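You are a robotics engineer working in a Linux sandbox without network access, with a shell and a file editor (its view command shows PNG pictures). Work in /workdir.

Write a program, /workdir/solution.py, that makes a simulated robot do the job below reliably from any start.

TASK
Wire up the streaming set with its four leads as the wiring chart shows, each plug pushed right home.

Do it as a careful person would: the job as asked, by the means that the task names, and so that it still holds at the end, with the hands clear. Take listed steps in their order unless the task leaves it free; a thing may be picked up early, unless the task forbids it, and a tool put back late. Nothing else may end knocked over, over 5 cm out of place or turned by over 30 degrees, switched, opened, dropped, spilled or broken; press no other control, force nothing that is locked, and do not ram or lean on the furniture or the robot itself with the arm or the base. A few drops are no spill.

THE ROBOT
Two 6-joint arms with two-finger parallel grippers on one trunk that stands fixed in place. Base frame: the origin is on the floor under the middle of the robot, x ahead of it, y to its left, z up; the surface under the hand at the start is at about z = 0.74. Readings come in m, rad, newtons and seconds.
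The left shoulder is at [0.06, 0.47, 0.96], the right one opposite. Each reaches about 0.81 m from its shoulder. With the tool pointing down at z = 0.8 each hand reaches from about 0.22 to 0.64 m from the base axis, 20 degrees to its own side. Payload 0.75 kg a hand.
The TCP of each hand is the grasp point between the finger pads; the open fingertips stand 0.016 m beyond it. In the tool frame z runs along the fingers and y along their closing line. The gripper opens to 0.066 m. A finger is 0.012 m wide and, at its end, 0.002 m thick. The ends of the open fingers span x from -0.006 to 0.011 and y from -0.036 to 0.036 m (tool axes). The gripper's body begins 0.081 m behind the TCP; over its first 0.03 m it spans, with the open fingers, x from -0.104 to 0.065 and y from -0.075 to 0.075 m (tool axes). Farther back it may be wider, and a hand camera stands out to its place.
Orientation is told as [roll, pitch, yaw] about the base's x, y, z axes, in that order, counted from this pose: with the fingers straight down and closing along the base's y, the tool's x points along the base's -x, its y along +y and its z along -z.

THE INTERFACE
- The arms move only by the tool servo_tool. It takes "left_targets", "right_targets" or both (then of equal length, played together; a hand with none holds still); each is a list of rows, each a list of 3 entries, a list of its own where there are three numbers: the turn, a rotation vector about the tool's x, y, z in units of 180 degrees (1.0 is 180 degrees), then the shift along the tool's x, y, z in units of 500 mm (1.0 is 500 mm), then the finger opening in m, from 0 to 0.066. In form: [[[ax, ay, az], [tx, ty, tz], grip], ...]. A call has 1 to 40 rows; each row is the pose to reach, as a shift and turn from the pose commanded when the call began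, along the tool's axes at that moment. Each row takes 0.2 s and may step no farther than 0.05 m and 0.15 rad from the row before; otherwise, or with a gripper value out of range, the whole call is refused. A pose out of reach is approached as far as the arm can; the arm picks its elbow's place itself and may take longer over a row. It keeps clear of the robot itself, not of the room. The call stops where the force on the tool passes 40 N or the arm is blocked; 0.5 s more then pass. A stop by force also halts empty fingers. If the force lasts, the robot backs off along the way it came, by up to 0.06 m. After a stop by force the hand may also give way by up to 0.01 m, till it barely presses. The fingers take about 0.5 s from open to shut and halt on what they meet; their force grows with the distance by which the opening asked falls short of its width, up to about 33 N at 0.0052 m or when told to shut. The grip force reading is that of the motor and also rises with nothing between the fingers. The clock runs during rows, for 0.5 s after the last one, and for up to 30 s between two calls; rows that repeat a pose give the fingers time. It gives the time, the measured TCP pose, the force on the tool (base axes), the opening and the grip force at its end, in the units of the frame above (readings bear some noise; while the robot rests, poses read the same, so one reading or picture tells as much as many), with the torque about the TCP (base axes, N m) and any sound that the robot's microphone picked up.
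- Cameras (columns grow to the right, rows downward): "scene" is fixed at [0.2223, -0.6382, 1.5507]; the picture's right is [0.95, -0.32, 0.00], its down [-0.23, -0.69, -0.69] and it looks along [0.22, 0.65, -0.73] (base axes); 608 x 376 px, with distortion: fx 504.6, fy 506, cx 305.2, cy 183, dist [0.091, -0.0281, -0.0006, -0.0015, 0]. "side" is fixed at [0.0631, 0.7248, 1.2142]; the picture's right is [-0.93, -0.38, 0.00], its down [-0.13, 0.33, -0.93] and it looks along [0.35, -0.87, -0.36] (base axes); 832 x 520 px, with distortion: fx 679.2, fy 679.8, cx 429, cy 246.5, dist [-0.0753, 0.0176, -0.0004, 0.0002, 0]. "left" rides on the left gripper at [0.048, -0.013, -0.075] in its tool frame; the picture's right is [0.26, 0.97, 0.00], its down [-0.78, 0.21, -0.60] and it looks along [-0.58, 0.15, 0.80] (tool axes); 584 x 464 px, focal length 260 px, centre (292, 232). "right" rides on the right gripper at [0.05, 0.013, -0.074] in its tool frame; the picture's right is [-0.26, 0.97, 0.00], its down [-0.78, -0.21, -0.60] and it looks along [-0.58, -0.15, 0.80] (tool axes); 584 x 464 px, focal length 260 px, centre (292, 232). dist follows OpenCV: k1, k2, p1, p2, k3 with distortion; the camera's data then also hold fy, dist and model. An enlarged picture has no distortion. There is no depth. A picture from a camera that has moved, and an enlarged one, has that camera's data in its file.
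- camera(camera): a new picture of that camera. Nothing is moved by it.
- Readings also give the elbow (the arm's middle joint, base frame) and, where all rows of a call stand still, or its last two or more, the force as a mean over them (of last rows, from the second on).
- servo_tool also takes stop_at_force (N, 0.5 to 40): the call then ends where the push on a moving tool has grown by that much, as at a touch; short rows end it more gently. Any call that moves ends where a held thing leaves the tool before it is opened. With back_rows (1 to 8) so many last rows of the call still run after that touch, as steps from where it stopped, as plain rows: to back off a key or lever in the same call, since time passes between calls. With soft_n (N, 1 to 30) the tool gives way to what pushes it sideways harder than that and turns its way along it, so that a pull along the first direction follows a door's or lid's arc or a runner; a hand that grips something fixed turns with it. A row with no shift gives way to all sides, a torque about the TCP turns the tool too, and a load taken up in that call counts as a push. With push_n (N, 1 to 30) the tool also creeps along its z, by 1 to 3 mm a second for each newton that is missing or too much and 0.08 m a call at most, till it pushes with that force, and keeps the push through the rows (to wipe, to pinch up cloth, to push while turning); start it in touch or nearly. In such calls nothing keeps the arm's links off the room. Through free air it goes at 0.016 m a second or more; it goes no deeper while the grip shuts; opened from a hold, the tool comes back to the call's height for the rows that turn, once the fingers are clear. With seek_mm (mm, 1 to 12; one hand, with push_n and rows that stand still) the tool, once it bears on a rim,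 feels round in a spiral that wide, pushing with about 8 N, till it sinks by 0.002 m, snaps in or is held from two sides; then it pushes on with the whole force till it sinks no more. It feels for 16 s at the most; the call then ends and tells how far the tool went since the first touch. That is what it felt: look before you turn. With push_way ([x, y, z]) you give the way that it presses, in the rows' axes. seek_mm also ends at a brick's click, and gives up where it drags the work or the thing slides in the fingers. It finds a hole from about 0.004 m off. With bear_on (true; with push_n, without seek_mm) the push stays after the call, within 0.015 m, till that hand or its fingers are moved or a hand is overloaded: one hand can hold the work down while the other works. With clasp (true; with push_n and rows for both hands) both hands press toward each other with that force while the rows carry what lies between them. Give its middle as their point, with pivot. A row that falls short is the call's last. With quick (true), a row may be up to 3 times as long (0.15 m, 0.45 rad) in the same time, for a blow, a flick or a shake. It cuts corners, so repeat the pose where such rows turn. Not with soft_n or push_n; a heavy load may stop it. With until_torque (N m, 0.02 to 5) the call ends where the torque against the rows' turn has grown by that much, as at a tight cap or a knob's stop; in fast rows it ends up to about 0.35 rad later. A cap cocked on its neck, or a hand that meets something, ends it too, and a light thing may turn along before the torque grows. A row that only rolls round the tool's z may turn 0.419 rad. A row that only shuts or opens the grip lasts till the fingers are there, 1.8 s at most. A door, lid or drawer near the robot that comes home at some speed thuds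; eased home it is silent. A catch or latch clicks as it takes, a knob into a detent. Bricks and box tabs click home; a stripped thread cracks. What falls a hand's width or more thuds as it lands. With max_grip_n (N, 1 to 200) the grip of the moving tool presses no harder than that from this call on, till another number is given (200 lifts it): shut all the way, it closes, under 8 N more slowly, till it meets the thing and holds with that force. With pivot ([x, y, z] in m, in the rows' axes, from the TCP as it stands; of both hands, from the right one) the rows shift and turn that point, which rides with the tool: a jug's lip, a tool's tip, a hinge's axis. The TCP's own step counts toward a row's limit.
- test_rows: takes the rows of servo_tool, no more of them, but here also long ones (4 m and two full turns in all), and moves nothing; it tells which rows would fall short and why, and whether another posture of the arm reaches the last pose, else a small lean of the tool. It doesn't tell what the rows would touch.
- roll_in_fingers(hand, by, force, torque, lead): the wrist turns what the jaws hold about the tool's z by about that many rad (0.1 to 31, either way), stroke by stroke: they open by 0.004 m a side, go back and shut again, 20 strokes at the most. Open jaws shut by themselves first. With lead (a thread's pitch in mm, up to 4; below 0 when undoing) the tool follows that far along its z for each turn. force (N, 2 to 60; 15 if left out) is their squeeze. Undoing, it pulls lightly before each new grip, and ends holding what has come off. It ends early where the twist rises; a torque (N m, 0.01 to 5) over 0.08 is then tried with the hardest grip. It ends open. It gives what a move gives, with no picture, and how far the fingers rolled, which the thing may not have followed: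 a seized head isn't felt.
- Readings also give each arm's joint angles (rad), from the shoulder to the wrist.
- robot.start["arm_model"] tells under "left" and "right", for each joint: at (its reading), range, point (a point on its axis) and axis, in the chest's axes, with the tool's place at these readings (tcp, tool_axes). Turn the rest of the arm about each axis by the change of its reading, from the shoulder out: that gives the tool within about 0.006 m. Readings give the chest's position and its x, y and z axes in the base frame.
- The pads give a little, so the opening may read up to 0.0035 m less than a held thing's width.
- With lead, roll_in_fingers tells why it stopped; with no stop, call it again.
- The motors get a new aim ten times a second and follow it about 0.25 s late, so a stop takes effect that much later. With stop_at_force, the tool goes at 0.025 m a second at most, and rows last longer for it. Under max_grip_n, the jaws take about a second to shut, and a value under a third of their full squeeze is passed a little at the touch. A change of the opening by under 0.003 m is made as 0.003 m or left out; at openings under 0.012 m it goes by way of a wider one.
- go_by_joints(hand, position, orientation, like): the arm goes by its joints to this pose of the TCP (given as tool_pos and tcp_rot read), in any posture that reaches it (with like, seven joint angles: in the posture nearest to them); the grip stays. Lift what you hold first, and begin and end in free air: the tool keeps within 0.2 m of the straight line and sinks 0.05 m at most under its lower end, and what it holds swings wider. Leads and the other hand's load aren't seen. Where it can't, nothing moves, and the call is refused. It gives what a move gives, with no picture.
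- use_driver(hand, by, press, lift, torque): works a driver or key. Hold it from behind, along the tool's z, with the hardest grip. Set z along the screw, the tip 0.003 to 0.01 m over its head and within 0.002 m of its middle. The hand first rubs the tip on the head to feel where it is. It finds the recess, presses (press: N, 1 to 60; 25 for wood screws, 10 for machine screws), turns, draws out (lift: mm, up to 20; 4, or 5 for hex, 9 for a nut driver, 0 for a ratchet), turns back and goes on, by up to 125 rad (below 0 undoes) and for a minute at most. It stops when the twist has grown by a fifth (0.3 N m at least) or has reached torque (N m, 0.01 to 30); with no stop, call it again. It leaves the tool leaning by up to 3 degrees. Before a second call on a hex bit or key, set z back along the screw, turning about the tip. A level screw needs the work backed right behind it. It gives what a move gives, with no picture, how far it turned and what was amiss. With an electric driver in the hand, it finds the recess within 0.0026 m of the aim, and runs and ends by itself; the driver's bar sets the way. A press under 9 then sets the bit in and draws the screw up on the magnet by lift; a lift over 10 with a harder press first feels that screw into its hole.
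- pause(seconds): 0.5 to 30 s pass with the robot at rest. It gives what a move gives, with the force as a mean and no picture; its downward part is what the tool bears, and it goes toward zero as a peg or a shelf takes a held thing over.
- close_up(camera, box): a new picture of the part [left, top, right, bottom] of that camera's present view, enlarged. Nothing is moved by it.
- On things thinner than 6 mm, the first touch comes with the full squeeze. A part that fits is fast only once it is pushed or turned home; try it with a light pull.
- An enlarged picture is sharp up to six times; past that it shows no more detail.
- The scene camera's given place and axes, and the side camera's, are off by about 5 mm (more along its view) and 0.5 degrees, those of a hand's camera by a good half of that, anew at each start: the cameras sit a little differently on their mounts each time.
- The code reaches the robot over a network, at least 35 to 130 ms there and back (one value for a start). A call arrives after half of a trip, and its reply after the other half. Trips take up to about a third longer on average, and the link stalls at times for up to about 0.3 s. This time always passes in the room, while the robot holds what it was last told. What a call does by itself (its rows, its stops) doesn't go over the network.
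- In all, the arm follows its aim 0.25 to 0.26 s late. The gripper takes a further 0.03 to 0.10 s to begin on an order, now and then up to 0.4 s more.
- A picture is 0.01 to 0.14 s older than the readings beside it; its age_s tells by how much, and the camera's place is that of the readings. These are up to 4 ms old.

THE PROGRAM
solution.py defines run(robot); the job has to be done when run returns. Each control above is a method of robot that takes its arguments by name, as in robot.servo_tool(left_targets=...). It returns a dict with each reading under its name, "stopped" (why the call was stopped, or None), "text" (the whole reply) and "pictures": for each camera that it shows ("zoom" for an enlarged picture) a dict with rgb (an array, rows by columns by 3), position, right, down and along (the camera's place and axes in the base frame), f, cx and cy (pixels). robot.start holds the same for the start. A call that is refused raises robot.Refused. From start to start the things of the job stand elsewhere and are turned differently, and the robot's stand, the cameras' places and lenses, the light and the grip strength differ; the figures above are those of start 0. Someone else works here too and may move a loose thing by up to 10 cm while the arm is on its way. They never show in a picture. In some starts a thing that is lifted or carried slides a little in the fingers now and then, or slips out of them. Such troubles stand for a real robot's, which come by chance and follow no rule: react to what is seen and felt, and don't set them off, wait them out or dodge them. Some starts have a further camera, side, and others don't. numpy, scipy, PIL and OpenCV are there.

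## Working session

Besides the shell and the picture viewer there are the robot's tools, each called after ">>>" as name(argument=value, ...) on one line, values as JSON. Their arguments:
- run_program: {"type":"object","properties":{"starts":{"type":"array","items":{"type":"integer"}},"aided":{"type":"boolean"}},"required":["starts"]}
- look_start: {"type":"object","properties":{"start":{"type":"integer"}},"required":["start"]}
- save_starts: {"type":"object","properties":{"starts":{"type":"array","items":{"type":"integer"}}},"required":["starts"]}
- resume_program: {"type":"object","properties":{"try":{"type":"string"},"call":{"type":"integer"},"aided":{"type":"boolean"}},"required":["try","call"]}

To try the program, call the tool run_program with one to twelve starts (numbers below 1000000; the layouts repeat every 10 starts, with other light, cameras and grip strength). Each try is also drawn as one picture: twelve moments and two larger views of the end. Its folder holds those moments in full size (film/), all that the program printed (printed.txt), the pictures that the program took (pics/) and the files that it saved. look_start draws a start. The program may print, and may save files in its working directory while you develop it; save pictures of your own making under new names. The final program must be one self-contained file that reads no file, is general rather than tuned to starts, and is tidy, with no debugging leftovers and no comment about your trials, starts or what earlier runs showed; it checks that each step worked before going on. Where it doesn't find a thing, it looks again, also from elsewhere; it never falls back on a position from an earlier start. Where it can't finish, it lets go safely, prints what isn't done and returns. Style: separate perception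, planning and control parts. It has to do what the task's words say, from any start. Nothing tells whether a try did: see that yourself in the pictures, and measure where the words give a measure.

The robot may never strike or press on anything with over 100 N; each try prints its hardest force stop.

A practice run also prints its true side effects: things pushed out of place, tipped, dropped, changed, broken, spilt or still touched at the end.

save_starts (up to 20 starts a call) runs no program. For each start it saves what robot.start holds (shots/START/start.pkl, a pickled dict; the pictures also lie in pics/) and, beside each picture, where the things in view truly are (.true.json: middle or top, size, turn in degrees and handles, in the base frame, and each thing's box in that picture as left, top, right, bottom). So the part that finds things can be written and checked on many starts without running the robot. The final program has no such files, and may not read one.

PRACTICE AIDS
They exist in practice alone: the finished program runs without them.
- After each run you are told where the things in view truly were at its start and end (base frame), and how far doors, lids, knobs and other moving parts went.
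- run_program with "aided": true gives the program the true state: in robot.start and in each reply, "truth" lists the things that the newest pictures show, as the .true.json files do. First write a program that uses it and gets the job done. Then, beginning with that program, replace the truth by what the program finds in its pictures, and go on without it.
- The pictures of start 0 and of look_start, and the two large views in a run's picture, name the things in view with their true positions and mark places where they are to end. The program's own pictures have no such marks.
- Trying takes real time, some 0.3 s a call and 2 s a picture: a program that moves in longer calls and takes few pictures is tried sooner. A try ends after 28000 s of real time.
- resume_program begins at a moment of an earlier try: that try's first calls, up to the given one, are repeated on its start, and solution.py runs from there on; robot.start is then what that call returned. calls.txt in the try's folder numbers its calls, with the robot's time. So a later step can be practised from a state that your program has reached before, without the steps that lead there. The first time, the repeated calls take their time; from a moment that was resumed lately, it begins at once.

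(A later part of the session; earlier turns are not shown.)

```bash
cd /workdir; wc -l src/*.py; cat src/a_base.py
```

```text
  286 src/a_base.py
  386 src/b_vision.py
  142 src/c_plan.py
  582 src/d_control.py
 1396 total
"""Wire up the streaming set: pick up each plug and push it home in the socket that the chart gives it.

Each hand first learns from its own camera where it truly is relative to the set. All poses are then
4x4 matrices in the set's frame: x into the boxes, y to the left, z up, the origin in the OUT socket.
A plug's frame lies in the middle of its body's front, with x toward the tongue.
"""
import functools
import itertools
from collections import Counter, namedtuple

import cv2
import numpy as np

MM = 1e-3
DEG = np.pi / 180
inv = np.linalg.inv


# ======================================================================================================
# Geometry
# ======================================================================================================

def twist(step):
    """A pose from a shift and a rotation vector."""
    pose = np.eye(4)
    pose[:3, :3] = cv2.Rodrigues(np.array(step[3:], float))[0]
    pose[:3, 3] = step[:3]
    return pose


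def untwist(pose):
    turn = pose[:3, :3]
    sine = np.array([turn[2, 1] - turn[1, 2], turn[0, 2] - turn[2, 0], turn[1, 0] - turn[0, 1]]) / 2
    return np.r_[pose[:3, 3], unit(sine) * np.arctan2(np.linalg.norm(sine), (np.trace(turn) - 1) / 2)]


def frame(xyz=(0, 0, 0), roll=0.0, pitch=0.0, yaw=0.0):
    """A pose from a place and from turns about the fixed x, y and z axes."""
    return twist([*xyz, 0, 0, yaw]) @ twist([0, 0, 0, 0, pitch, 0]) @ twist([0, 0, 0, roll, 0, 0])


def from_axes(axes, place):
    left, _, right = np.linalg.svd(np.transpose(axes))
    pose = frame(place)
    pose[:3, :3] = left @ right
    return pose


def heading(pose):
    return np.arctan2(pose[1, 0], pose[0, 0])


def shifted(pose, x=0.0, y=0.0, z=0.0):
    moved = pose.copy()
    moved[:3, 3] += (x, y, z)
    return moved


def between(start, end, share):
    pose = start @ twist([0, 0, 0, *share * untwist(inv(start) @ end)[3:]])
    pose[:3, 3] = start[:3, 3] + share * (end[:3, 3] - start[:3, 3])
    return pose


def steps_between(start, end, stride, turn):
    step = untwist(inv(start) @ end)
    return int(max(np.linalg.norm(step[:3]) / stride, np.linalg.norm(step[3:]) / turn)) + 1


def adjoint(pose):
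    """The matrix that takes a small twist from a pose's own frame to the outer frame."""
    turn = pose[:3, :3]
    return np.block([[turn, np.cross(pose[:3, 3], turn.T).T], [np.zeros((3, 3)), turn]])


def apply(pose, points):
    return np.asarray(points) @ pose[:3, :3].T + pose[:3, 3]


def unit(vectors):
    return vectors / (np.linalg.norm(vectors, axis=-1, keepdims=True) + 1e-15)


def spread(shift, turn):
    """Six standard deviations from millimetres and degrees, each one number or three."""
    return np.r_[np.broadcast_to(shift, 3) * MM, np.broadcast_to(turn, 3) * DEG]


FINGERS_DOWN = np.diag([-1.0, 1.0, -1.0, 1.0])


class Kinematics:
    """An arm's six joints, as the robot describes them."""

    def __init__(self, start, side):
        model = start["arm_model"][side]
        self.used = np.flatnonzero(np.linalg.norm(model["axis"], axis=1) > 0.5)
        chest = from_axes(start["chest axes"], start["chest position"])
        self.tool = chest @ from_axes(model["tool_axes"], model["tcp"])
        self.axes = unit(np.array(model["axis"])[self.used] @ chest[:3, :3].T)
        self.points = apply(chest, np.array(model["point"])[self.used])
        self.zero = np.array(model["at"])[self.used]
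        self.limits = np.array(model["range"])[self.used]

    def forward(self, joints):
        """The tool's pose, and its shift and turn (base axes) for a radian of each joint."""
        moved, axes, points = np.eye(4), [], []
        for axis, point, angle in zip(self.axes, self.points, joints - self.zero):
            axes.append(moved[:3, :3] @ axis)
            points.append(apply(moved, point))
            turn = twist([0, 0, 0, *axis * angle])
            turn[:3, 3] = point - turn[:3, :3] @ point
            moved = moved @ turn
        pose = moved @ self.tool
        return pose, np.c_[np.cross(axes, pose[:3, 3] - np.array(points)), axes].T

    def solve(self, target, joints):
        """Joint angles for a tool pose, and whether they reach it."""
        for _ in range(25):
            pose, jacobian = self.forward(joints)
            error = np.r_[target[:3, 3] - pose[:3, 3], untwist(target @ inv(pose))[3:]]
            if abs(error).max() < 1e-5:
                return joints, True
            damping = 1e-6 + 0.01 * error @ error
            step = np.linalg.solve(jacobian.T @ jacobian + damping * np.eye(6), jacobian.T @ error)
            joints = np.clip(joints + step / max(1.0, abs(step).max() / 0.4), *self.limits.T)
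        return joints, False

    def ease(self, joints):
        """How far the arm is from a joint's end, a straight elbow and a straight wrist; 1 is just enough."""
        return min(abs(self.limits.T - joints).min() / 0.055, joints[2] / 0.35, joints[4] / 0.25)


# ======================================================================================================
# The things: the set, its chart, the plugs and the fingers
# ======================================================================================================

Kind = namedtuple("Kind", "length width height radius tongue opening")
KINDS = {
    "video": Kind(32 * MM, 20 * MM, 11 * MM, 2.4 * MM, 8.8 * MM, (15.4 * MM, 5.9 * MM)),
    "network": Kind(28 * MM, 15 * MM, 13 * MM, 2.4 * MM, 13.5 * MM, (13.2 * MM, 9.3 * MM)),
    "sound": Kind(29.3 * MM, 10 * MM, 10 * MM, 2.0 * MM, 13.6 * MM, (4.3 * MM, 4.3 * MM)),
    "usb": Kind(30 * MM, 16 * MM, 9.5 * MM, 2.4 * MM, 8.6 * MM, (13.5 * MM, 5.9 * MM)),
}

Socket = namedtuple("Socket", "name kind y wired")
SOCKETS = [
    Socket("console VIDEO", "video", 159 * MM, True),
    Socket("console NET", "network", 109 * MM, True),
    Socket("capture IN", "video", 40 * MM, True),
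    Socket("capture OUT", "video", 0.0, False),
    Socket("capture SOUND", "sound", -38 * MM, True),
    Socket("capture USB", "usb", -76 * MM, True),
    Socket("computer NET", "network", -136 * MM, True),
    Socket("computer USB", "usb", -176 * MM, True),
    Socket("computer LINE", "sound", -214 * MM, True),
    Socket("computer MIC", "sound", -252 * MM, False),
]
PLATE = (26.1 * MM, 17.2 * MM)

Box = namedtuple("Box", "left right top depth front_shade top_shade")
BOXES = [
    Box(263.4 * MM, 74.1 * MM, 37.5 * MM, 171.7 * MM, 0.55, 0.85),
    Box(60.8 * MM, -97.5 * MM, 22.1 * MM, 93.4 * MM, 0.15, 0.18),
    Box(-112.1 * MM, -275.5 * MM, 33.6 * MM, 148.7 * MM, 0.30, 0.40),
]
BOARD_LEFT, BOARD_RIGHT, BOARD_FRONT, BOARD_TOP = 273.5 * MM, -285.3 * MM, 2.7 * MM, -17.5 * MM
TABLE = -46.8 * MM
PLATE_SHADE, HOLE_SHADE, WOOD_SHADE, TABLE_SHADE = 0.45, 0.15, 0.3, 0.6


def box_of(socket):
    return next(box for box in BOXES if box.right < socket.y < box.left)


def seat_of(socket):
    """The pose of a plug that is home in this socket."""
    return frame((0, socket.y, 0))


def set_edges():
    """Points on the set's edges: place, way along the edge, way to its lighter side, and two flags."""
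    rows = []

    def line(a, b, lighter, count, signed=True, socket=False):
        a, b = np.array(a), np.array(b)
        for s in (np.arange(count) + 1) / (count + 1):
            rows.append([*(a + s * (b - a)), *unit(b - a), *lighter, signed, socket])

    def rectangle(y, width, height, inside):
        for side in (-1, 1):
            z, edge = side * height / 2, y + side * width / 2
            line((0, y - width / 2, z), (0, y + width / 2, z), (0, 0, -side * inside), 6, socket=True)
            line((0, edge, -height / 2), (0, edge, height / 2), (0, -side * inside, 0), 4, socket=True)

    for socket in SOCKETS:
        rectangle(socket.y, *PLATE, np.sign(PLATE_SHADE - box_of(socket).front_shade))
        width, height = KINDS[socket.kind].opening
        if socket.kind == "sound":
            for c, s in circle(8):
                rows.append([0, socket.y + c * width / 2, s * width / 2, 0, -s, c, 0, c, s, True, True])
        else:
            rectangle(socket.y, width, height, -1)
    for box in BOXES:
        line((0, box.left, box.top), (0, box.right, box.top), (0, 0, 1), 12)
        line((box.depth, box.left, box.top), (box.depth, box.right, box.top), (0, 0, 1), 12, signed=False)
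        for y in (box.left, box.right):
            line((0, y, box.top), (box.depth, y, box.top), (0, 1, 0), 5, signed=False)
    line((0, BOXES[0].left, BOARD_TOP), (0, BOXES[0].right, BOARD_TOP), (0, 0, 1), 20)
    line((BOARD_FRONT, BOARD_LEFT, TABLE), (BOARD_FRONT, BOARD_RIGHT, TABLE), (0, 0, -1), 80)
    rows = np.array(rows, float)
    return rows[:, 0:3], rows[:, 3:6], rows[:, 6:9], rows[:, 9] > 0, rows[:, 10] > 0


def set_surface():
    """Points on the set and on the table before it, with their rough shade and whether they are wood."""
    rows = []

    def patch(xs, ys, zs, shade, wood=False):
        rows.extend([x, y, z, np.log(shade), wood] for x in xs for y in ys for z in zs)

    for box in BOXES:
        ys = np.linspace(box.right + 4 * MM, box.left - 4 * MM, 16)
        patch([0], ys, [BOARD_TOP + 4 * MM, box.top - 3 * MM], box.front_shade)
        patch([4 * MM, box.depth - 6 * MM], ys, [box.top], box.top_shade)
    both = np.array([-MM, MM])
    for socket in SOCKETS:
        patch([0], socket.y + both, 0.5 * both, HOLE_SHADE)
        patch([0], socket.y + 10 * both, [0, *5 * both], PLATE_SHADE)
        patch([0], socket.y + 19 * both, [0, *5 * both], box_of(socket).front_shade)
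    ys = np.linspace(BOARD_RIGHT + 4 * MM, BOARD_LEFT - 4 * MM, 45)
    patch([BOARD_FRONT], ys, [BOARD_TOP - 5 * MM, TABLE + 5 * MM], WOOD_SHADE, wood=True)
    patch([-7 * MM, -20 * MM], ys, [TABLE], TABLE_SHADE)
    patch([0, 10 * MM, 20 * MM], [*BOARD_LEFT + 0.035 + 5 * both, *BOARD_RIGHT - 0.035 + 5 * both], [TABLE], TABLE_SHADE)
    rows = np.array(rows, float)
    return rows[:, :3], rows[:, 3:]


def circle(count):
    turn = np.arange(count) * 2 * np.pi / count
    return np.c_[np.cos(turn), np.sin(turn)]


def plug_hulls(kind):
    """The coloured parts of a plug, its body and its cord guard, as the corners of convex solids."""
    size = KINDS[kind]

    def rings(*stations):
        return np.vstack([np.c_[np.full(24, x), radius * circle(24)] for x, radius in stations])

    quarter = circle(12)[:4]
    if kind == "sound":
        body = rings((0, size.width / 2), *[-size.length, size.width / 2] + size.radius * (quarter - 1) * [-1, 1])
    else:
        corner = np.array([[c * flat, s * flat, up] for c, s in quarter for flat, up in quarter])
        corner = np.array([size.length, size.width, size.height]) / 2 + size.radius * (corner - 1)
        body = np.vstack([corner * s for s in itertools.product((-1, 1), repeat=3)]) - [size.length / 2, 0, 0]
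    return body, rings((-size.length, 3.9 * MM), (-size.length - GUARD, 2.7 * MM))


def finger_hulls(gap):
    """Both fingers' blades, then their roots, in the tool's frame."""
    blade = [(4.8, 0.1, 16), (-4.8, 0.1, 16), (4.8, 2.1, 16), (-4.8, 2.1, 16), (-28.6, 7.1, -53.4),
             (15.5, 5.4, -37), (15.6, 22.7, -34), (-26.6, 7.5, -58), (-30, 25.5, -58)]
    profile = [(22.5, -57), (25.5, -52), (25, -48), (23.2, -45), (20.2, -43.3), (13.3, -72), (-20, -72)]
    root = [(x, y, z) for x, z in profile for y in (0.1 * (16 - z), 25.5)] + [(-20, 6.6, -50)]
    return [(MM * np.array(part) + [0, gap / 2, 0]) * [1, side, 1] for part in (blade, root) for side in (-1, 1)]


def finger_points(gap):
    """Points all over both fingers' blades, in the tool's frame."""
    points = []
    for blade in finger_hulls(gap)[:2]:
        end, root = blade[:4], blade[[5, 4, 6, 8]]
        for up, across, out in itertools.product(np.linspace(0, 1, 14), np.linspace(0, 1, 5), (0, 0.5, 1)):
            points.append(np.outer([1 - out, out], [1 - across, across]).ravel() @ (end + up * (root - end)))
    return np.array(points)


GUARD = 10 * MM
FINGER_TIP = 16 * MM
FINGER_END = 4.8 * MM
WIDE_OPEN = 66 * MM
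EDGE_POINTS, EDGE_ALONG, EDGE_LIGHTER, EDGE_SIGNED, EDGE_OF_SOCKET = set_edges()
SURFACE_POINTS, SURFACE_LOOKS = set_surface()
HULLS = {kind: plug_hulls(kind) for kind in KINDS}
```

```bash
cd /workdir; cat src/d_control.py
```

```text
# ======================================================================================================
# Control
# ======================================================================================================

class Setback(Exception):
    """A step did not work, and the plan has to be made anew."""


class Arm:
    """An arm as its motors read it. Its joints are springs with friction: each trails its aim by some play."""

    PLAY = np.array([5.3, 12.5, 8.2, 1.7, 1.3, 4.5]) * 1e-3
    STIFFNESS = np.array([85.0, 100.0, 200.0, 42.0, 45.0, 10.0])

    def __init__(self, robot, side):
        self.robot, self.side = robot, side
        self.chain = Kinematics(robot.start, side)
        self.grip = WIDE_OPEN
        self.lead = np.zeros(6)
        self.read(robot.start)
        self.mount = inv(camera_pose(robot.start["pictures"][side])) @ self.pose

    def read(self, reply):
        self.reply = reply
        self.gap = reply[self.side + "_finger_gap"]
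        self.joints = np.array(reply[self.side + "_joint angles"])[self.chain.used]
        self.arrive(frame(reply[self.side + "_tool_pos"], *reply[self.side + "_tcp_rot"]) @ FINGERS_DOWN)

    def arrive(self, pose):
        self.pose = pose
        self.joints = self.chain.solve(pose, self.joints)[0]

    def play(self, aims):
        """Give the motors these aims, one to a row, with more rows between those that lie far apart."""
        fine = [self.joints + self.lead]
        for aim in aims:
            count = steps_between(self.chain.forward(fine[-1])[0], self.chain.forward(aim)[0], 0.042, 0.125)
            fine.extend(np.linspace(fine[-1], aim, count + 1)[1:])
        for first in range(1, len(fine), 40):
            some = fine[first:first + 40]
            start = inv(self.chain.forward(self.joints + self.lead)[0])
            steps = [untwist(start @ self.chain.forward(aim)[0]) for aim in some]
            rows = [[(step[3:] / np.pi).tolist(), (step[:3] / 0.5).tolist(), self.grip] for step in steps]
            reply = self.robot.servo_tool(**{self.side + "_targets": rows})
            self.read(reply)
            self.lead = np.zeros(6) if reply["stopped"] else some[-1] - self.joints
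            if reply["stopped"]:
                break
        return reply

    def follow(self, path):
        """Move through these joint angles and come to rest at the last."""
        aims, before, lead = [], self.joints, np.clip(self.lead, -self.PLAY, self.PLAY)
        for joints in path:
            moved = abs(joints - before) > 0.7e-3
            lead = np.where(moved, np.sign(joints - before) * self.PLAY, lead)
            before = np.where(moved, joints, before)
            aims.append(joints + lead)
        reply = self.play(aims + aims[-1:])
        if not reply["stopped"]:
            self.lead = lead
        return reply

    def ramp(self, aim, rows):
        """Bring the motors' aim evenly to this one."""
        return self.play([*np.linspace(self.joints + self.lead, aim, rows + 1)[1:], aim])

    def picture(self, box=None):
        reply = self.robot.close_up(camera=self.side, box=box) if box else self.robot.camera(camera=self.side)
        picture = reply["pictures"]["zoom" if box else self.side]
        self.arrive(camera_pose(picture) @ self.mount)
        return picture


class Hand:
    """An arm with its camera, moved and read in the set's frame."""

    TRAVEL_HEIGHT = 0.042

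    def __init__(self, robot, side):
        self.arm = Arm(robot, side)
        self.side = 1 if side == "left" else -1
        self.lens = robot.start["pictures"][side]
        self.mount = self.arm.mount
        self.cast = colour_cast(self.lens)
        self.calibration = Calibration(self.arm.chain)
        self.active = True
        self.eases = {}

    @property
    def pose(self):
        return self.calibration.pose(self.arm.joints)

    @property
    def camera(self):
        """The set's pose in the camera."""
        return self.mount @ inv(self.pose)

    def ease(self, pose):
        """How easily the hand takes this pose; 1 is just enough."""
        key = np.round(pose, 4).tobytes()
        if key not in self.eases:
            bearing = np.arctan2(0.47 - self.side * pose[1, 3], 0.4)
            usual = np.array([bearing, 0.7, 1.5, -0.5 * self.side, 0.8, bearing])
            joints, reached = self.calibration.solve(pose, usual)
            self.eases[key] = self.arm.chain.ease(joints) if reached else -1.0
        return self.eases[key]

    def go(self, *poses, stride=0.03):
        """Move along straight lines through these poses."""
        path, start = [self.arm.joints], self.pose
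        for end in poses:
            for share in np.linspace(0, 1, steps_between(start, end, stride, 0.1) + 1)[1:]:
                joints, reached = self.calibration.solve(between(start, end, share), path[-1])
                path += [joints] * reached
            start = end
        if not reached:
            raise Setback(f"a pose is out of the {self.arm.side} hand's reach")
        self.active = True
        stopped = self.arm.follow(path[1:])["stopped"]
        if stopped:
            raise Setback(stopped.split(": ")[-1].split(";")[0])

    def travel(self, pose, *onward, stride=0.03):
        """Go up, across and down, so as to pass over the plugs and cords."""
        ends = [shifted(p, z=self.TRAVEL_HEIGHT - p[2, 3]) for p in (self.pose, pose) if p[2, 3] < self.TRAVEL_HEIGHT]
        self.go(*ends, pose, *onward, stride=stride)

    def nudge(self, shift, force=0.0, point=(0, 0, 0), rows=2):
        """Shift the motors' aim, and add to it what bears straight toward the set with this force at this point."""
        arm = self.arm
        aim = arm.joints + arm.lead
        turn = arm.pose[:3, :3] @ self.pose[:3, :3].T
        aim = arm.chain.solve(shifted(arm.chain.forward(aim)[0], *turn @ shift), aim)[0]
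        slopes = self.calibration.model(arm.joints)[1][:, 6:12]
        torques = force * slopes.T @ np.r_[1, 0, 0, np.cross(point, [1, 0, 0])]
        return arm.ramp(aim + torques / Arm.STIFFNESS, rows)

        self.arm.grip = float(min(opening, WIDE_OPEN))
        self.arm.play([self.arm.joints + self.arm.lead])

    def relax(self):
        self.arm.ramp(self.arm.joints, 3)

    def let_go(self):
        """Stop pressing, open the fingers a little and draw them back."""
        self.relax()
        self.set_grip(self.arm.gap + 12 * MM)
        self.go(backed(self.pose, max(0.03, 0.02 - self.pose[2, 3])), stride=0.01)

    def park(self):
        if self.active:
            self.travel(self.calibration.from_base(hand_at(0.32, 0.33 * self.side, 0.98)))
            self.active = False

    def look(self, at=None, zoom=1):
        """A view through the camera, enlarged round a point of the set's frame if one is given."""
        box = None
        if at is not None:
            size, (x, y, depth) = np.array(self.lens["rgb"].shape[1::-1]), apply(self.camera, at)
            middle = np.array([x, y]) / depth * self.lens["f"] + [self.lens["cx"], self.lens["cy"]]
            middle = np.clip(middle, size / zoom / 2, size - size / zoom / 2)
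            box = [int(edge) for edge in np.r_[middle - size / zoom / 2, middle + size / zoom / 2]]
        view = View(self.arm.picture(box), self.cast)
        view.hidden = view.paint(finger_hulls(self.arm.gap), self.mount, 2 + zoom)
        return view

    def locate(self, view, search=False):
        """Correct the hand's pose by the set in this view, and tell whether the set was seen well."""
        guess, cov = self.camera, self.calibration.doubt(self.arm.joints)
        fit = fit_set(view, guess, guess, cov)
        if search and fit.share < 0.8:
            fit = find_set(view, guess, cov)
        if fit.share < 0.7 or fit.count < (100 if not self.calibration.sightings else 20):
            return False
        self.calibration.learn(self.arm.joints, inv(fit.pose) @ self.mount, fit.information)
        return True


class Hold:
    """A plug in a hand's fingers, with its pose in the tool's frame."""

    def __init__(self, hand, kind, held, width):
        self.hand, self.kind, self.held, self.width = hand, kind, held, width

    @property
    def pose(self):
        return self.hand.pose @ self.held

    @property
    def lost(self):
        return not -2.5 * MM < self.hand.arm.gap - self.width < 1.5 * MM

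    def carrying(self, pose):
        """The hand's pose that gives the plug this one."""
        return pose @ inv(self.held)

    @property
    def pinch(self):
        """The point of the plug's axis, in its own frame, that lies between the finger ends."""
        return apply(inv(self.held), [0, 0, FINGER_TIP - 4 * MM]) * [1, 0, 0]

    def measure(self):
        """See how the plug sits in the fingers now."""
        if self.lost:
            raise Setback(f"the {self.kind} plug is not between the fingers")
        view = self.hand.look(apply(self.pose, [-12 * MM, 0, 0]), 3)
        fit = find_held_plug(view, self.kind, self.hand.mount @ self.held)
        if fit.share < 0.5:
            raise Setback(f"the {self.kind} plug is not seen between the fingers")
        self.held = inv(self.hand.mount) @ fit.pose


class Insertion:
    """A held plug on its way into a socket, aimed at a point that may lie a little aside from the mouth's middle."""

    LEAD = 1.5 * MM
    MOST_FORCE = 22.0

    def __init__(self, hold, socket, aside=(0.0, 0.0)):
        self.hold, self.hand = hold, hold.hand
        self.tongue = KINDS[hold.kind].tongue
        self.mouth = seat_of(socket)[:3, 3] + (0, *aside)
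        self.snapped = False

    def offset(self, point):
        """Where a point of the plug is, counted from the mouth."""
        return apply(self.hold.pose, point) - self.mouth

    @property
    def tip(self):
        return self.offset([self.tongue, 0, 0])

    def before(self, distance):
        """The hand's pose with the tongue so far before the mouth."""
        return self.hold.carrying(frame(self.mouth - (self.tongue + distance, 0, 0)))

    def line_up(self):
        """Creep up to the mouth in ever shorter steps, so that each joint keeps sliding the same way."""
        self.hand.go(self.before(11 * MM), stride=4 * MM)
        for step in range(7):
            if self.tip[0] > -0.9 * MM and (step > 4 or np.linalg.norm(self.tip[1:]) < 0.7 * MM):
                break
            self.hand.nudge(-self.tip * [0.5 if step == 0 else 0.6, 0.7, 0.7])
            if step == 0:
                self.hold.measure()

    def press(self, aimed=0.0):
        """Bear on the plug along its axis, harder where it sticks, till it snaps home or will go no farther.

        The motors' aim, so far at the given depth, is kept just ahead of the plug and the fingers are kept on
        its axis, as it jams under a sideways load. Tells whether the plug is in far enough to be let go.
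        """
        force, gained, overshoot, pinch = 0.0, 0.0, 0.0, self.hold.pinch
        while overshoot < 6 * MM:
            depth, start = self.tip[0], self.hand.pose[0, 3]
            more = min(1.5 if gained > MM else 3.5, self.MOST_FORCE - force)
            overshoot += 2 * MM * (more == 0)
            onward = max(min(depth + self.LEAD, self.tongue + MM) + overshoot - aimed, 0)
            astray = self.tip[1:] if depth < 1.6 * MM else self.offset(self.hold.pinch)[1:]
            sideways = -0.7 * (astray - np.clip(astray, -0.3 * MM, 0.3 * MM))
            reply = self.hand.nudge([onward, *sideways], more, self.mouth)
            force, aimed, gained = force + more, aimed + onward, self.hand.pose[0, 3] - start
            self.snapped = "snap" in reply["text"]
            if self.snapped or self.hold.lost:
                return self.snapped or depth > 3 * MM
            self.hold.measure()
            on_rim = self.tip[0] < min(0.2 * MM * (force - 6.5), 1.6 * MM)
            if reply["stopped"] or on_rim or self.hold.pinch[0] - pinch[0] > 3 * MM:
                break
        return self.tip[0] > 3 * MM and np.linalg.norm(self.tip[1:]) < 2.5 * MM

    def withdraw(self):
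        self.hand.relax()
        self.hand.go(shifted(self.hand.pose, x=-6 * MM), self.before(0.02), stride=4 * MM)


class Wiring:
    """The job as a whole."""

    AIMS = np.array([(0, 0), (0, 0), (0, -1.2), (1.2, 0), (-1.2, 0), (0, 1.2)]) * MM

    def __init__(self, robot):
        self.robot = robot
        self.hands = [Hand(robot, side) for side in ("left", "right")]
        self.loose = []
        self.filled = {}
        self.doubtful = set()
        self.snapped = set()
        self.hold = None
        self.checked = True
        self.used_spots = []
        self.setbacks = Counter()
        self.patience = 200

    @property
    def empty(self):
        return [socket for socket in SOCKETS if socket.wired and socket not in self.filled]

    @property
    def missing(self):
        return len(self.empty) - len(self.loose)

    def is_home(self, socket):
        return self.filled.get(socket, np.inf) < (0.6 * MM if socket in self.snapped else 0.1 * MM)

    def use(self, hand):
        for other in self.hands:
            if other is not hand:
                other.park()

    def look(self, hand, at=None, zoom=1):
        """A view in which the plugs that are in their sockets count as hidden."""
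        view = hand.look(at, zoom)
        for socket in self.filled:
            view.hidden |= view.paint(HULLS[socket.kind], hand.camera @ seat_of(socket), 3 * zoom)
        return view

    # ---- Finding the set and the plugs ----

    def calibrate(self, hand):
        self.use(hand)
        for x, y, z in ((0.36, 0.05, 0.97), (0.33, 0.15, 1.0), (0.36, -0.03, 0.94), (0.39, 0.1, 0.92)):
            hand.travel(hand.calibration.from_base(hand_at(x, y * hand.side, z, 27 * DEG)))
            picture = hand.arm.picture()
            view = View(picture, hand.cast)
            fingers = fit_fingers(view, hand.arm.gap, hand.mount)
            hand.mount = fingers.pose if fingers.share > 0.6 else hand.mount
            view.hidden = view.paint(finger_hulls(hand.arm.gap), hand.mount, 3)
            if fingers.share > 0.6 and hand.locate(view, search=True):
                break
        else:
            raise Setback("the set was not found")
        for y, pitch, yaw in ((0.03, 25, -15), (0.14, 20, -25), (0.10, 27, 15)):
            pose = hand.calibration.from_base(hand_at(0.38, y * hand.side, 0.87, pitch * DEG, yaw * hand.side * DEG))
            hand.travel(pose)
            self.observe(hand, search=True)

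    def observe(self, hand, search=False):
        """Look, and bring the list of loose plugs up to date."""
        view = self.look(hand)
        hand.locate(view, search)
        found = find_plugs(view, hand.camera, self.loose)
        unseen = [old._replace(share=0.9 * old.share) for old in self.loose if not in_full_view(view, hand.camera, old)]
        wanted, self.loose = Counter(socket.kind for socket in self.empty), []
        for plug in distinct(found + unseen):
            if wanted[plug.kind] > 0:
                wanted[plug.kind] -= 1
                self.loose.append(plug)

    def search(self):
        """Look over the table from one place after another, till no plug is missing."""
        rounds = [(-0.13, 0.16, 0, (0.05, 0.2)), (-0.2, 0.16, 0, (0.0, 0.12, 0.3)), (-0.13, 0.07, 25, (0.0, 0.08, 0.16, 0.28)),
                  (-0.28, 0.16, 0, (0.05, 0.2)), (-0.11, 0.12, 0, (0.0, 0.12, 0.34))]
        for x, z, pitch, ys in rounds:
            for hand in sorted(self.hands, key=lambda hand: not hand.active):
                poses = [hand.calibration.from_base(hand_at(0.35, y * hand.side, 0.9, pitch * DEG)) for y in ys]
                for pose in sorted(poses, key=lambda pose: abs(pose[1, 3] - hand.pose[1, 3])):
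                    pose = shifted(pose, x=x - pose[0, 3], z=z - pose[2, 3])
                    if self.missing and hand.ease(pose) > 1:
                        self.use(hand)
                        hand.arm.grip = WIDE_OPEN
                        hand.travel(pose)
                        self.observe(hand)

    def inspect(self):
        """Look at one of the doubtful sockets: is a plug in it, and is it home?"""
        def viewpoint(hand, socket):
            poses = [hand_at(-0.055, socket.y + hand.side * aside, 0.055, pitch) for aside in (0, 0.02) for pitch in PITCHES]
            return next((pose for pose in poses if hand.ease(pose) > 2), None)

        choices = [(hand, socket) for hand in self.hands for socket in self.doubtful if viewpoint(hand, socket) is not None]
        if not choices:
            self.doubtful.clear()
            return
        hand, socket = min(choices, key=lambda c: abs(c[0].pose[1, 3] - c[1].y) + (not c[0].active))
        self.use(hand)
        self.doubtful.remove(socket)
        hand.arm.grip = WIDE_OPEN
        for shift in ((0, 0, 0), (-0.025, 0.015 * hand.side, 0), (0.02, 0, 0.02)):
            hand.travel(shifted(viewpoint(hand, socket), *shift))
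            hand.locate(hand.look())
            distance = stand_off(hand.look((-0.015, socket.y, 0), 3), hand.camera, socket)
            if distance is not None:
                self.filled[socket] = distance
                return
        self.filled.pop(socket, None)
        self.snapped.discard(socket)

    # ---- Taking a plug and laying it down ----

    def close_on(self, plug, grasp, leeway=2.5 * MM):
        hand, goal = grasp.hand, plug.pose @ grasp.pose
        self.checked = False
        for allowed in (1, 1, 1.5, 2.5):
            hand.go(goal, stride=5 * MM)
            if (abs(hand.pose - goal)[:3, 3] < allowed * np.array([2.5 * MM, leeway, 1.2 * MM])).all():
                break
        else:
            hand.go(backed(hand.pose, 0.04), stride=0.01)
            raise Setback(f"the fingers did not get round the {plug.kind} plug")
        held = inv(hand.pose) @ plug.pose
        held[1, 3] = 0
        self.hold = Hold(hand, plug.kind, held, grasp.width)
        hand.set_grip(0.0)
        if self.hold.lost:
            raise Setback(f"the fingers did not close on the {plug.kind} plug")

    def take(self, plug, grasp):
        """Take a loose plug and lift it. Tells whether it still lay where it had been seen."""
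        hand = grasp.hand
        self.use(hand)
        hand.arm.grip = WIDE_OPEN
        hand.travel(backed(plug.pose @ grasp.pose, 0.06))
        self.observe(hand)
        plug = next((other for other in self.loose if same_plug(plug, other)), None)
        for distance in (20 * MM, 0):
            if plug is None or hand.ease(plug.pose @ grasp.pose) < 0.7 or not fingers_clear(
                    plug.pose @ grasp.pose, grasp.opening - 3 * MM, solids([])):
                return False
            seen = fit_lying_plug(self.look(hand, middle_of(plug), 2.5), hand.camera, plug.kind, plug.pose)
            plug = seen._replace(pose=lying(plug.kind, *middle_of(seen)[:2], heading(seen.pose)))
            if plug.share < 0.55:
                return False
            hand.arm.grip = grasp.opening
            if distance:
                hand.go(backed(plug.pose @ grasp.pose, distance), stride=0.01)
        self.loose = [other for other in self.loose if not same_plug(plug, other)]
        self.close_on(plug, grasp)
        hand.go(shifted(hand.pose, z=0.012), backed(shifted(hand.pose, z=0.012), 0.02), stride=0.01)
        return True

    def lay_down(self, place):
        hold, hand = self.hold, self.hold.hand
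        pose = hold.carrying(place)
        lowest = apply(pose, FINGER_POINTS)[:, 2].min()
        pose = shifted(pose, z=max(TABLE + MM - lowest, 0.5 * MM))
        if np.linalg.norm(hold.pose[:3, 3] - place[:3, 3]) < 0.08 and hold.pose[2, 3] < TABLE + 0.045:
            hand.go(shifted(pose, z=0.02), stride=0.02)
        else:
            hand.travel(backed(pose, 0.03), stride=0.02)
        hand.go(pose, stride=6 * MM)
        self.hold = None
        hand.let_go()
        self.used_spots.append(middle_of(Plug(hold.kind, place, 1))[:2])
        hand.arm.grip = WIDE_OPEN
        hand.travel(backed(pose, 0.07))
        self.observe(hand)

    def put_back(self):
        """Get a hand free again after a setback."""
        hold, hand = self.hold, self.hold.hand
        self.setbacks[hold] += 1
        if hand.arm.gap > 3 * MM and hold.pose[2, 3] > TABLE + 0.015 and self.setbacks[hold] < 3:
            hand.relax()
            hand.go(shifted(hand.pose, x=min(0, -0.04 - hold.pose[0, 3])), stride=6 * MM)
            spots = free_places(Plug(hold.kind, hold.pose, 1), self.loose, self.filled, self.used_spots)
            places = (lying(hold.kind, *spot, 0) for spot in spots)
            place = next((place for place in places if hand.ease(hold.carrying(place)) > 1), None)
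            if place is not None:
                return self.lay_down(place)
        self.hold = None
        hand.let_go()

    # ---- Plugging in ----

    def plug_in(self, socket):
        """Put the held plug into this socket, if need be feeling for its mouth a little to each side."""
        hold, hand = self.hold, self.hold.hand

        def check_hold():
            hold.measure()
            if not fit_to_push(hand, socket, hold.held):
                raise Setback(f"the {socket.kind} plug sits badly in the fingers")

        check_hold()
        hand.travel(*(Insertion(hold, socket).before(distance) for distance in (0.032, 0.02)), stride=0.02)
        for aside in self.AIMS:
            insertion = Insertion(hold, socket, aside)
            hand.locate(self.look(hand))
            check_hold()
            self.doubtful.add(socket)
            insertion.line_up()
            if insertion.press():
                return self.leave(socket, insertion)
            insertion.withdraw()
            self.doubtful.discard(socket)
        raise Setback(f"the {socket.kind} plug does not find its way in")

    def push_again(self, socket):
        """Take a new, deeper hold of a plug that is in its socket but not home, and push it in."""
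        plug = Plug(socket.kind, seat_of(socket) @ frame((-self.filled[socket], 0, 0)), 1)
        self.setbacks[socket.name] += 1
        self.snapped.discard(socket)
        grasp = grasp_for(self.hands, plug, socket, solids([]))
        if grasp is None:
            raise Setback(f"the plug in {socket.name} is out of reach")
        hand, grasp = grasp.hand, grasp._replace(pose=shifted(grasp.pose, z=-4 * MM))
        self.use(hand)
        hand.arm.grip = grasp.opening
        hand.travel(backed(plug.pose @ grasp.pose, 0.045))
        hand.locate(self.look(hand))
        hand.go(backed(plug.pose @ grasp.pose, 0.02), stride=0.01)
        self.doubtful.add(socket)
        self.close_on(plug, grasp, 1.0 * MM)
        self.hold.measure()
        insertion = Insertion(self.hold, socket)
        aimed = insertion.tip[0] + insertion.LEAD
        hand.go(shifted(hand.pose, x=insertion.LEAD))
        insertion.press(aimed)
        self.leave(socket, insertion)

    def leave(self, socket, insertion):
        if insertion.snapped:
            self.snapped.add(socket)
        self.hold = None
        insertion.hand.let_go()

    # ---- The job ----

    def carry_out(self, job):
        try:
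            if not self.take(job.plug, job.grasp):
                self.setbacks[job.socket] += 0.1
            elif job.socket is None:
                self.lay_down(job.place)
            else:
                self.plug_in(job.socket)
        except Setback:
            self.setbacks[job.socket] += 1
            raise

    def step(self):
        """Do the next thing that needs doing, and tell whether there was any."""
        short = [socket for socket in self.filled if not self.is_home(socket) and self.setbacks[socket.name] < 4]
        raw = [hand for hand in self.hands if len(hand.calibration.sightings) < 3]
        if self.hold:
            self.put_back()
        elif raw:
            self.calibrate(raw[0])
        elif self.doubtful:
            self.inspect()
        elif short:
            self.push_again(short[0])
        elif job := self.next_job():
            self.carry_out(job)
        elif not self.checked:
            self.checked = True
            self.doubtful.update(self.filled)
        else:
            return False
        return True

    def next_job(self):
        self.search()
        return plan_job(self.hands, self.loose, self.empty, self.filled, self.setbacks, self.used_spots)

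    def attempt(self, action):
        """Run an action, and tell whether there may be more to do."""
        try:
            return action()
        except (Setback, self.robot.Refused) as setback:
            print(f"Setback: {setback}.")
            self.patience -= 4
            return True

    def work(self):
        while self.patience > 0 and self.attempt(self.step):
            self.patience -= 1
        while self.hold:
            self.attempt(self.put_back)
        for hand in self.hands:
            self.attempt(hand.park)
        undone = [socket.name for socket in SOCKETS if socket.wired and not self.is_home(socket)]
        print("Not plugged home: " + ", ".join(undone) + "." if undone else "All eight plugs are home.")


def run(robot):
    Wiring(robot).work()
```

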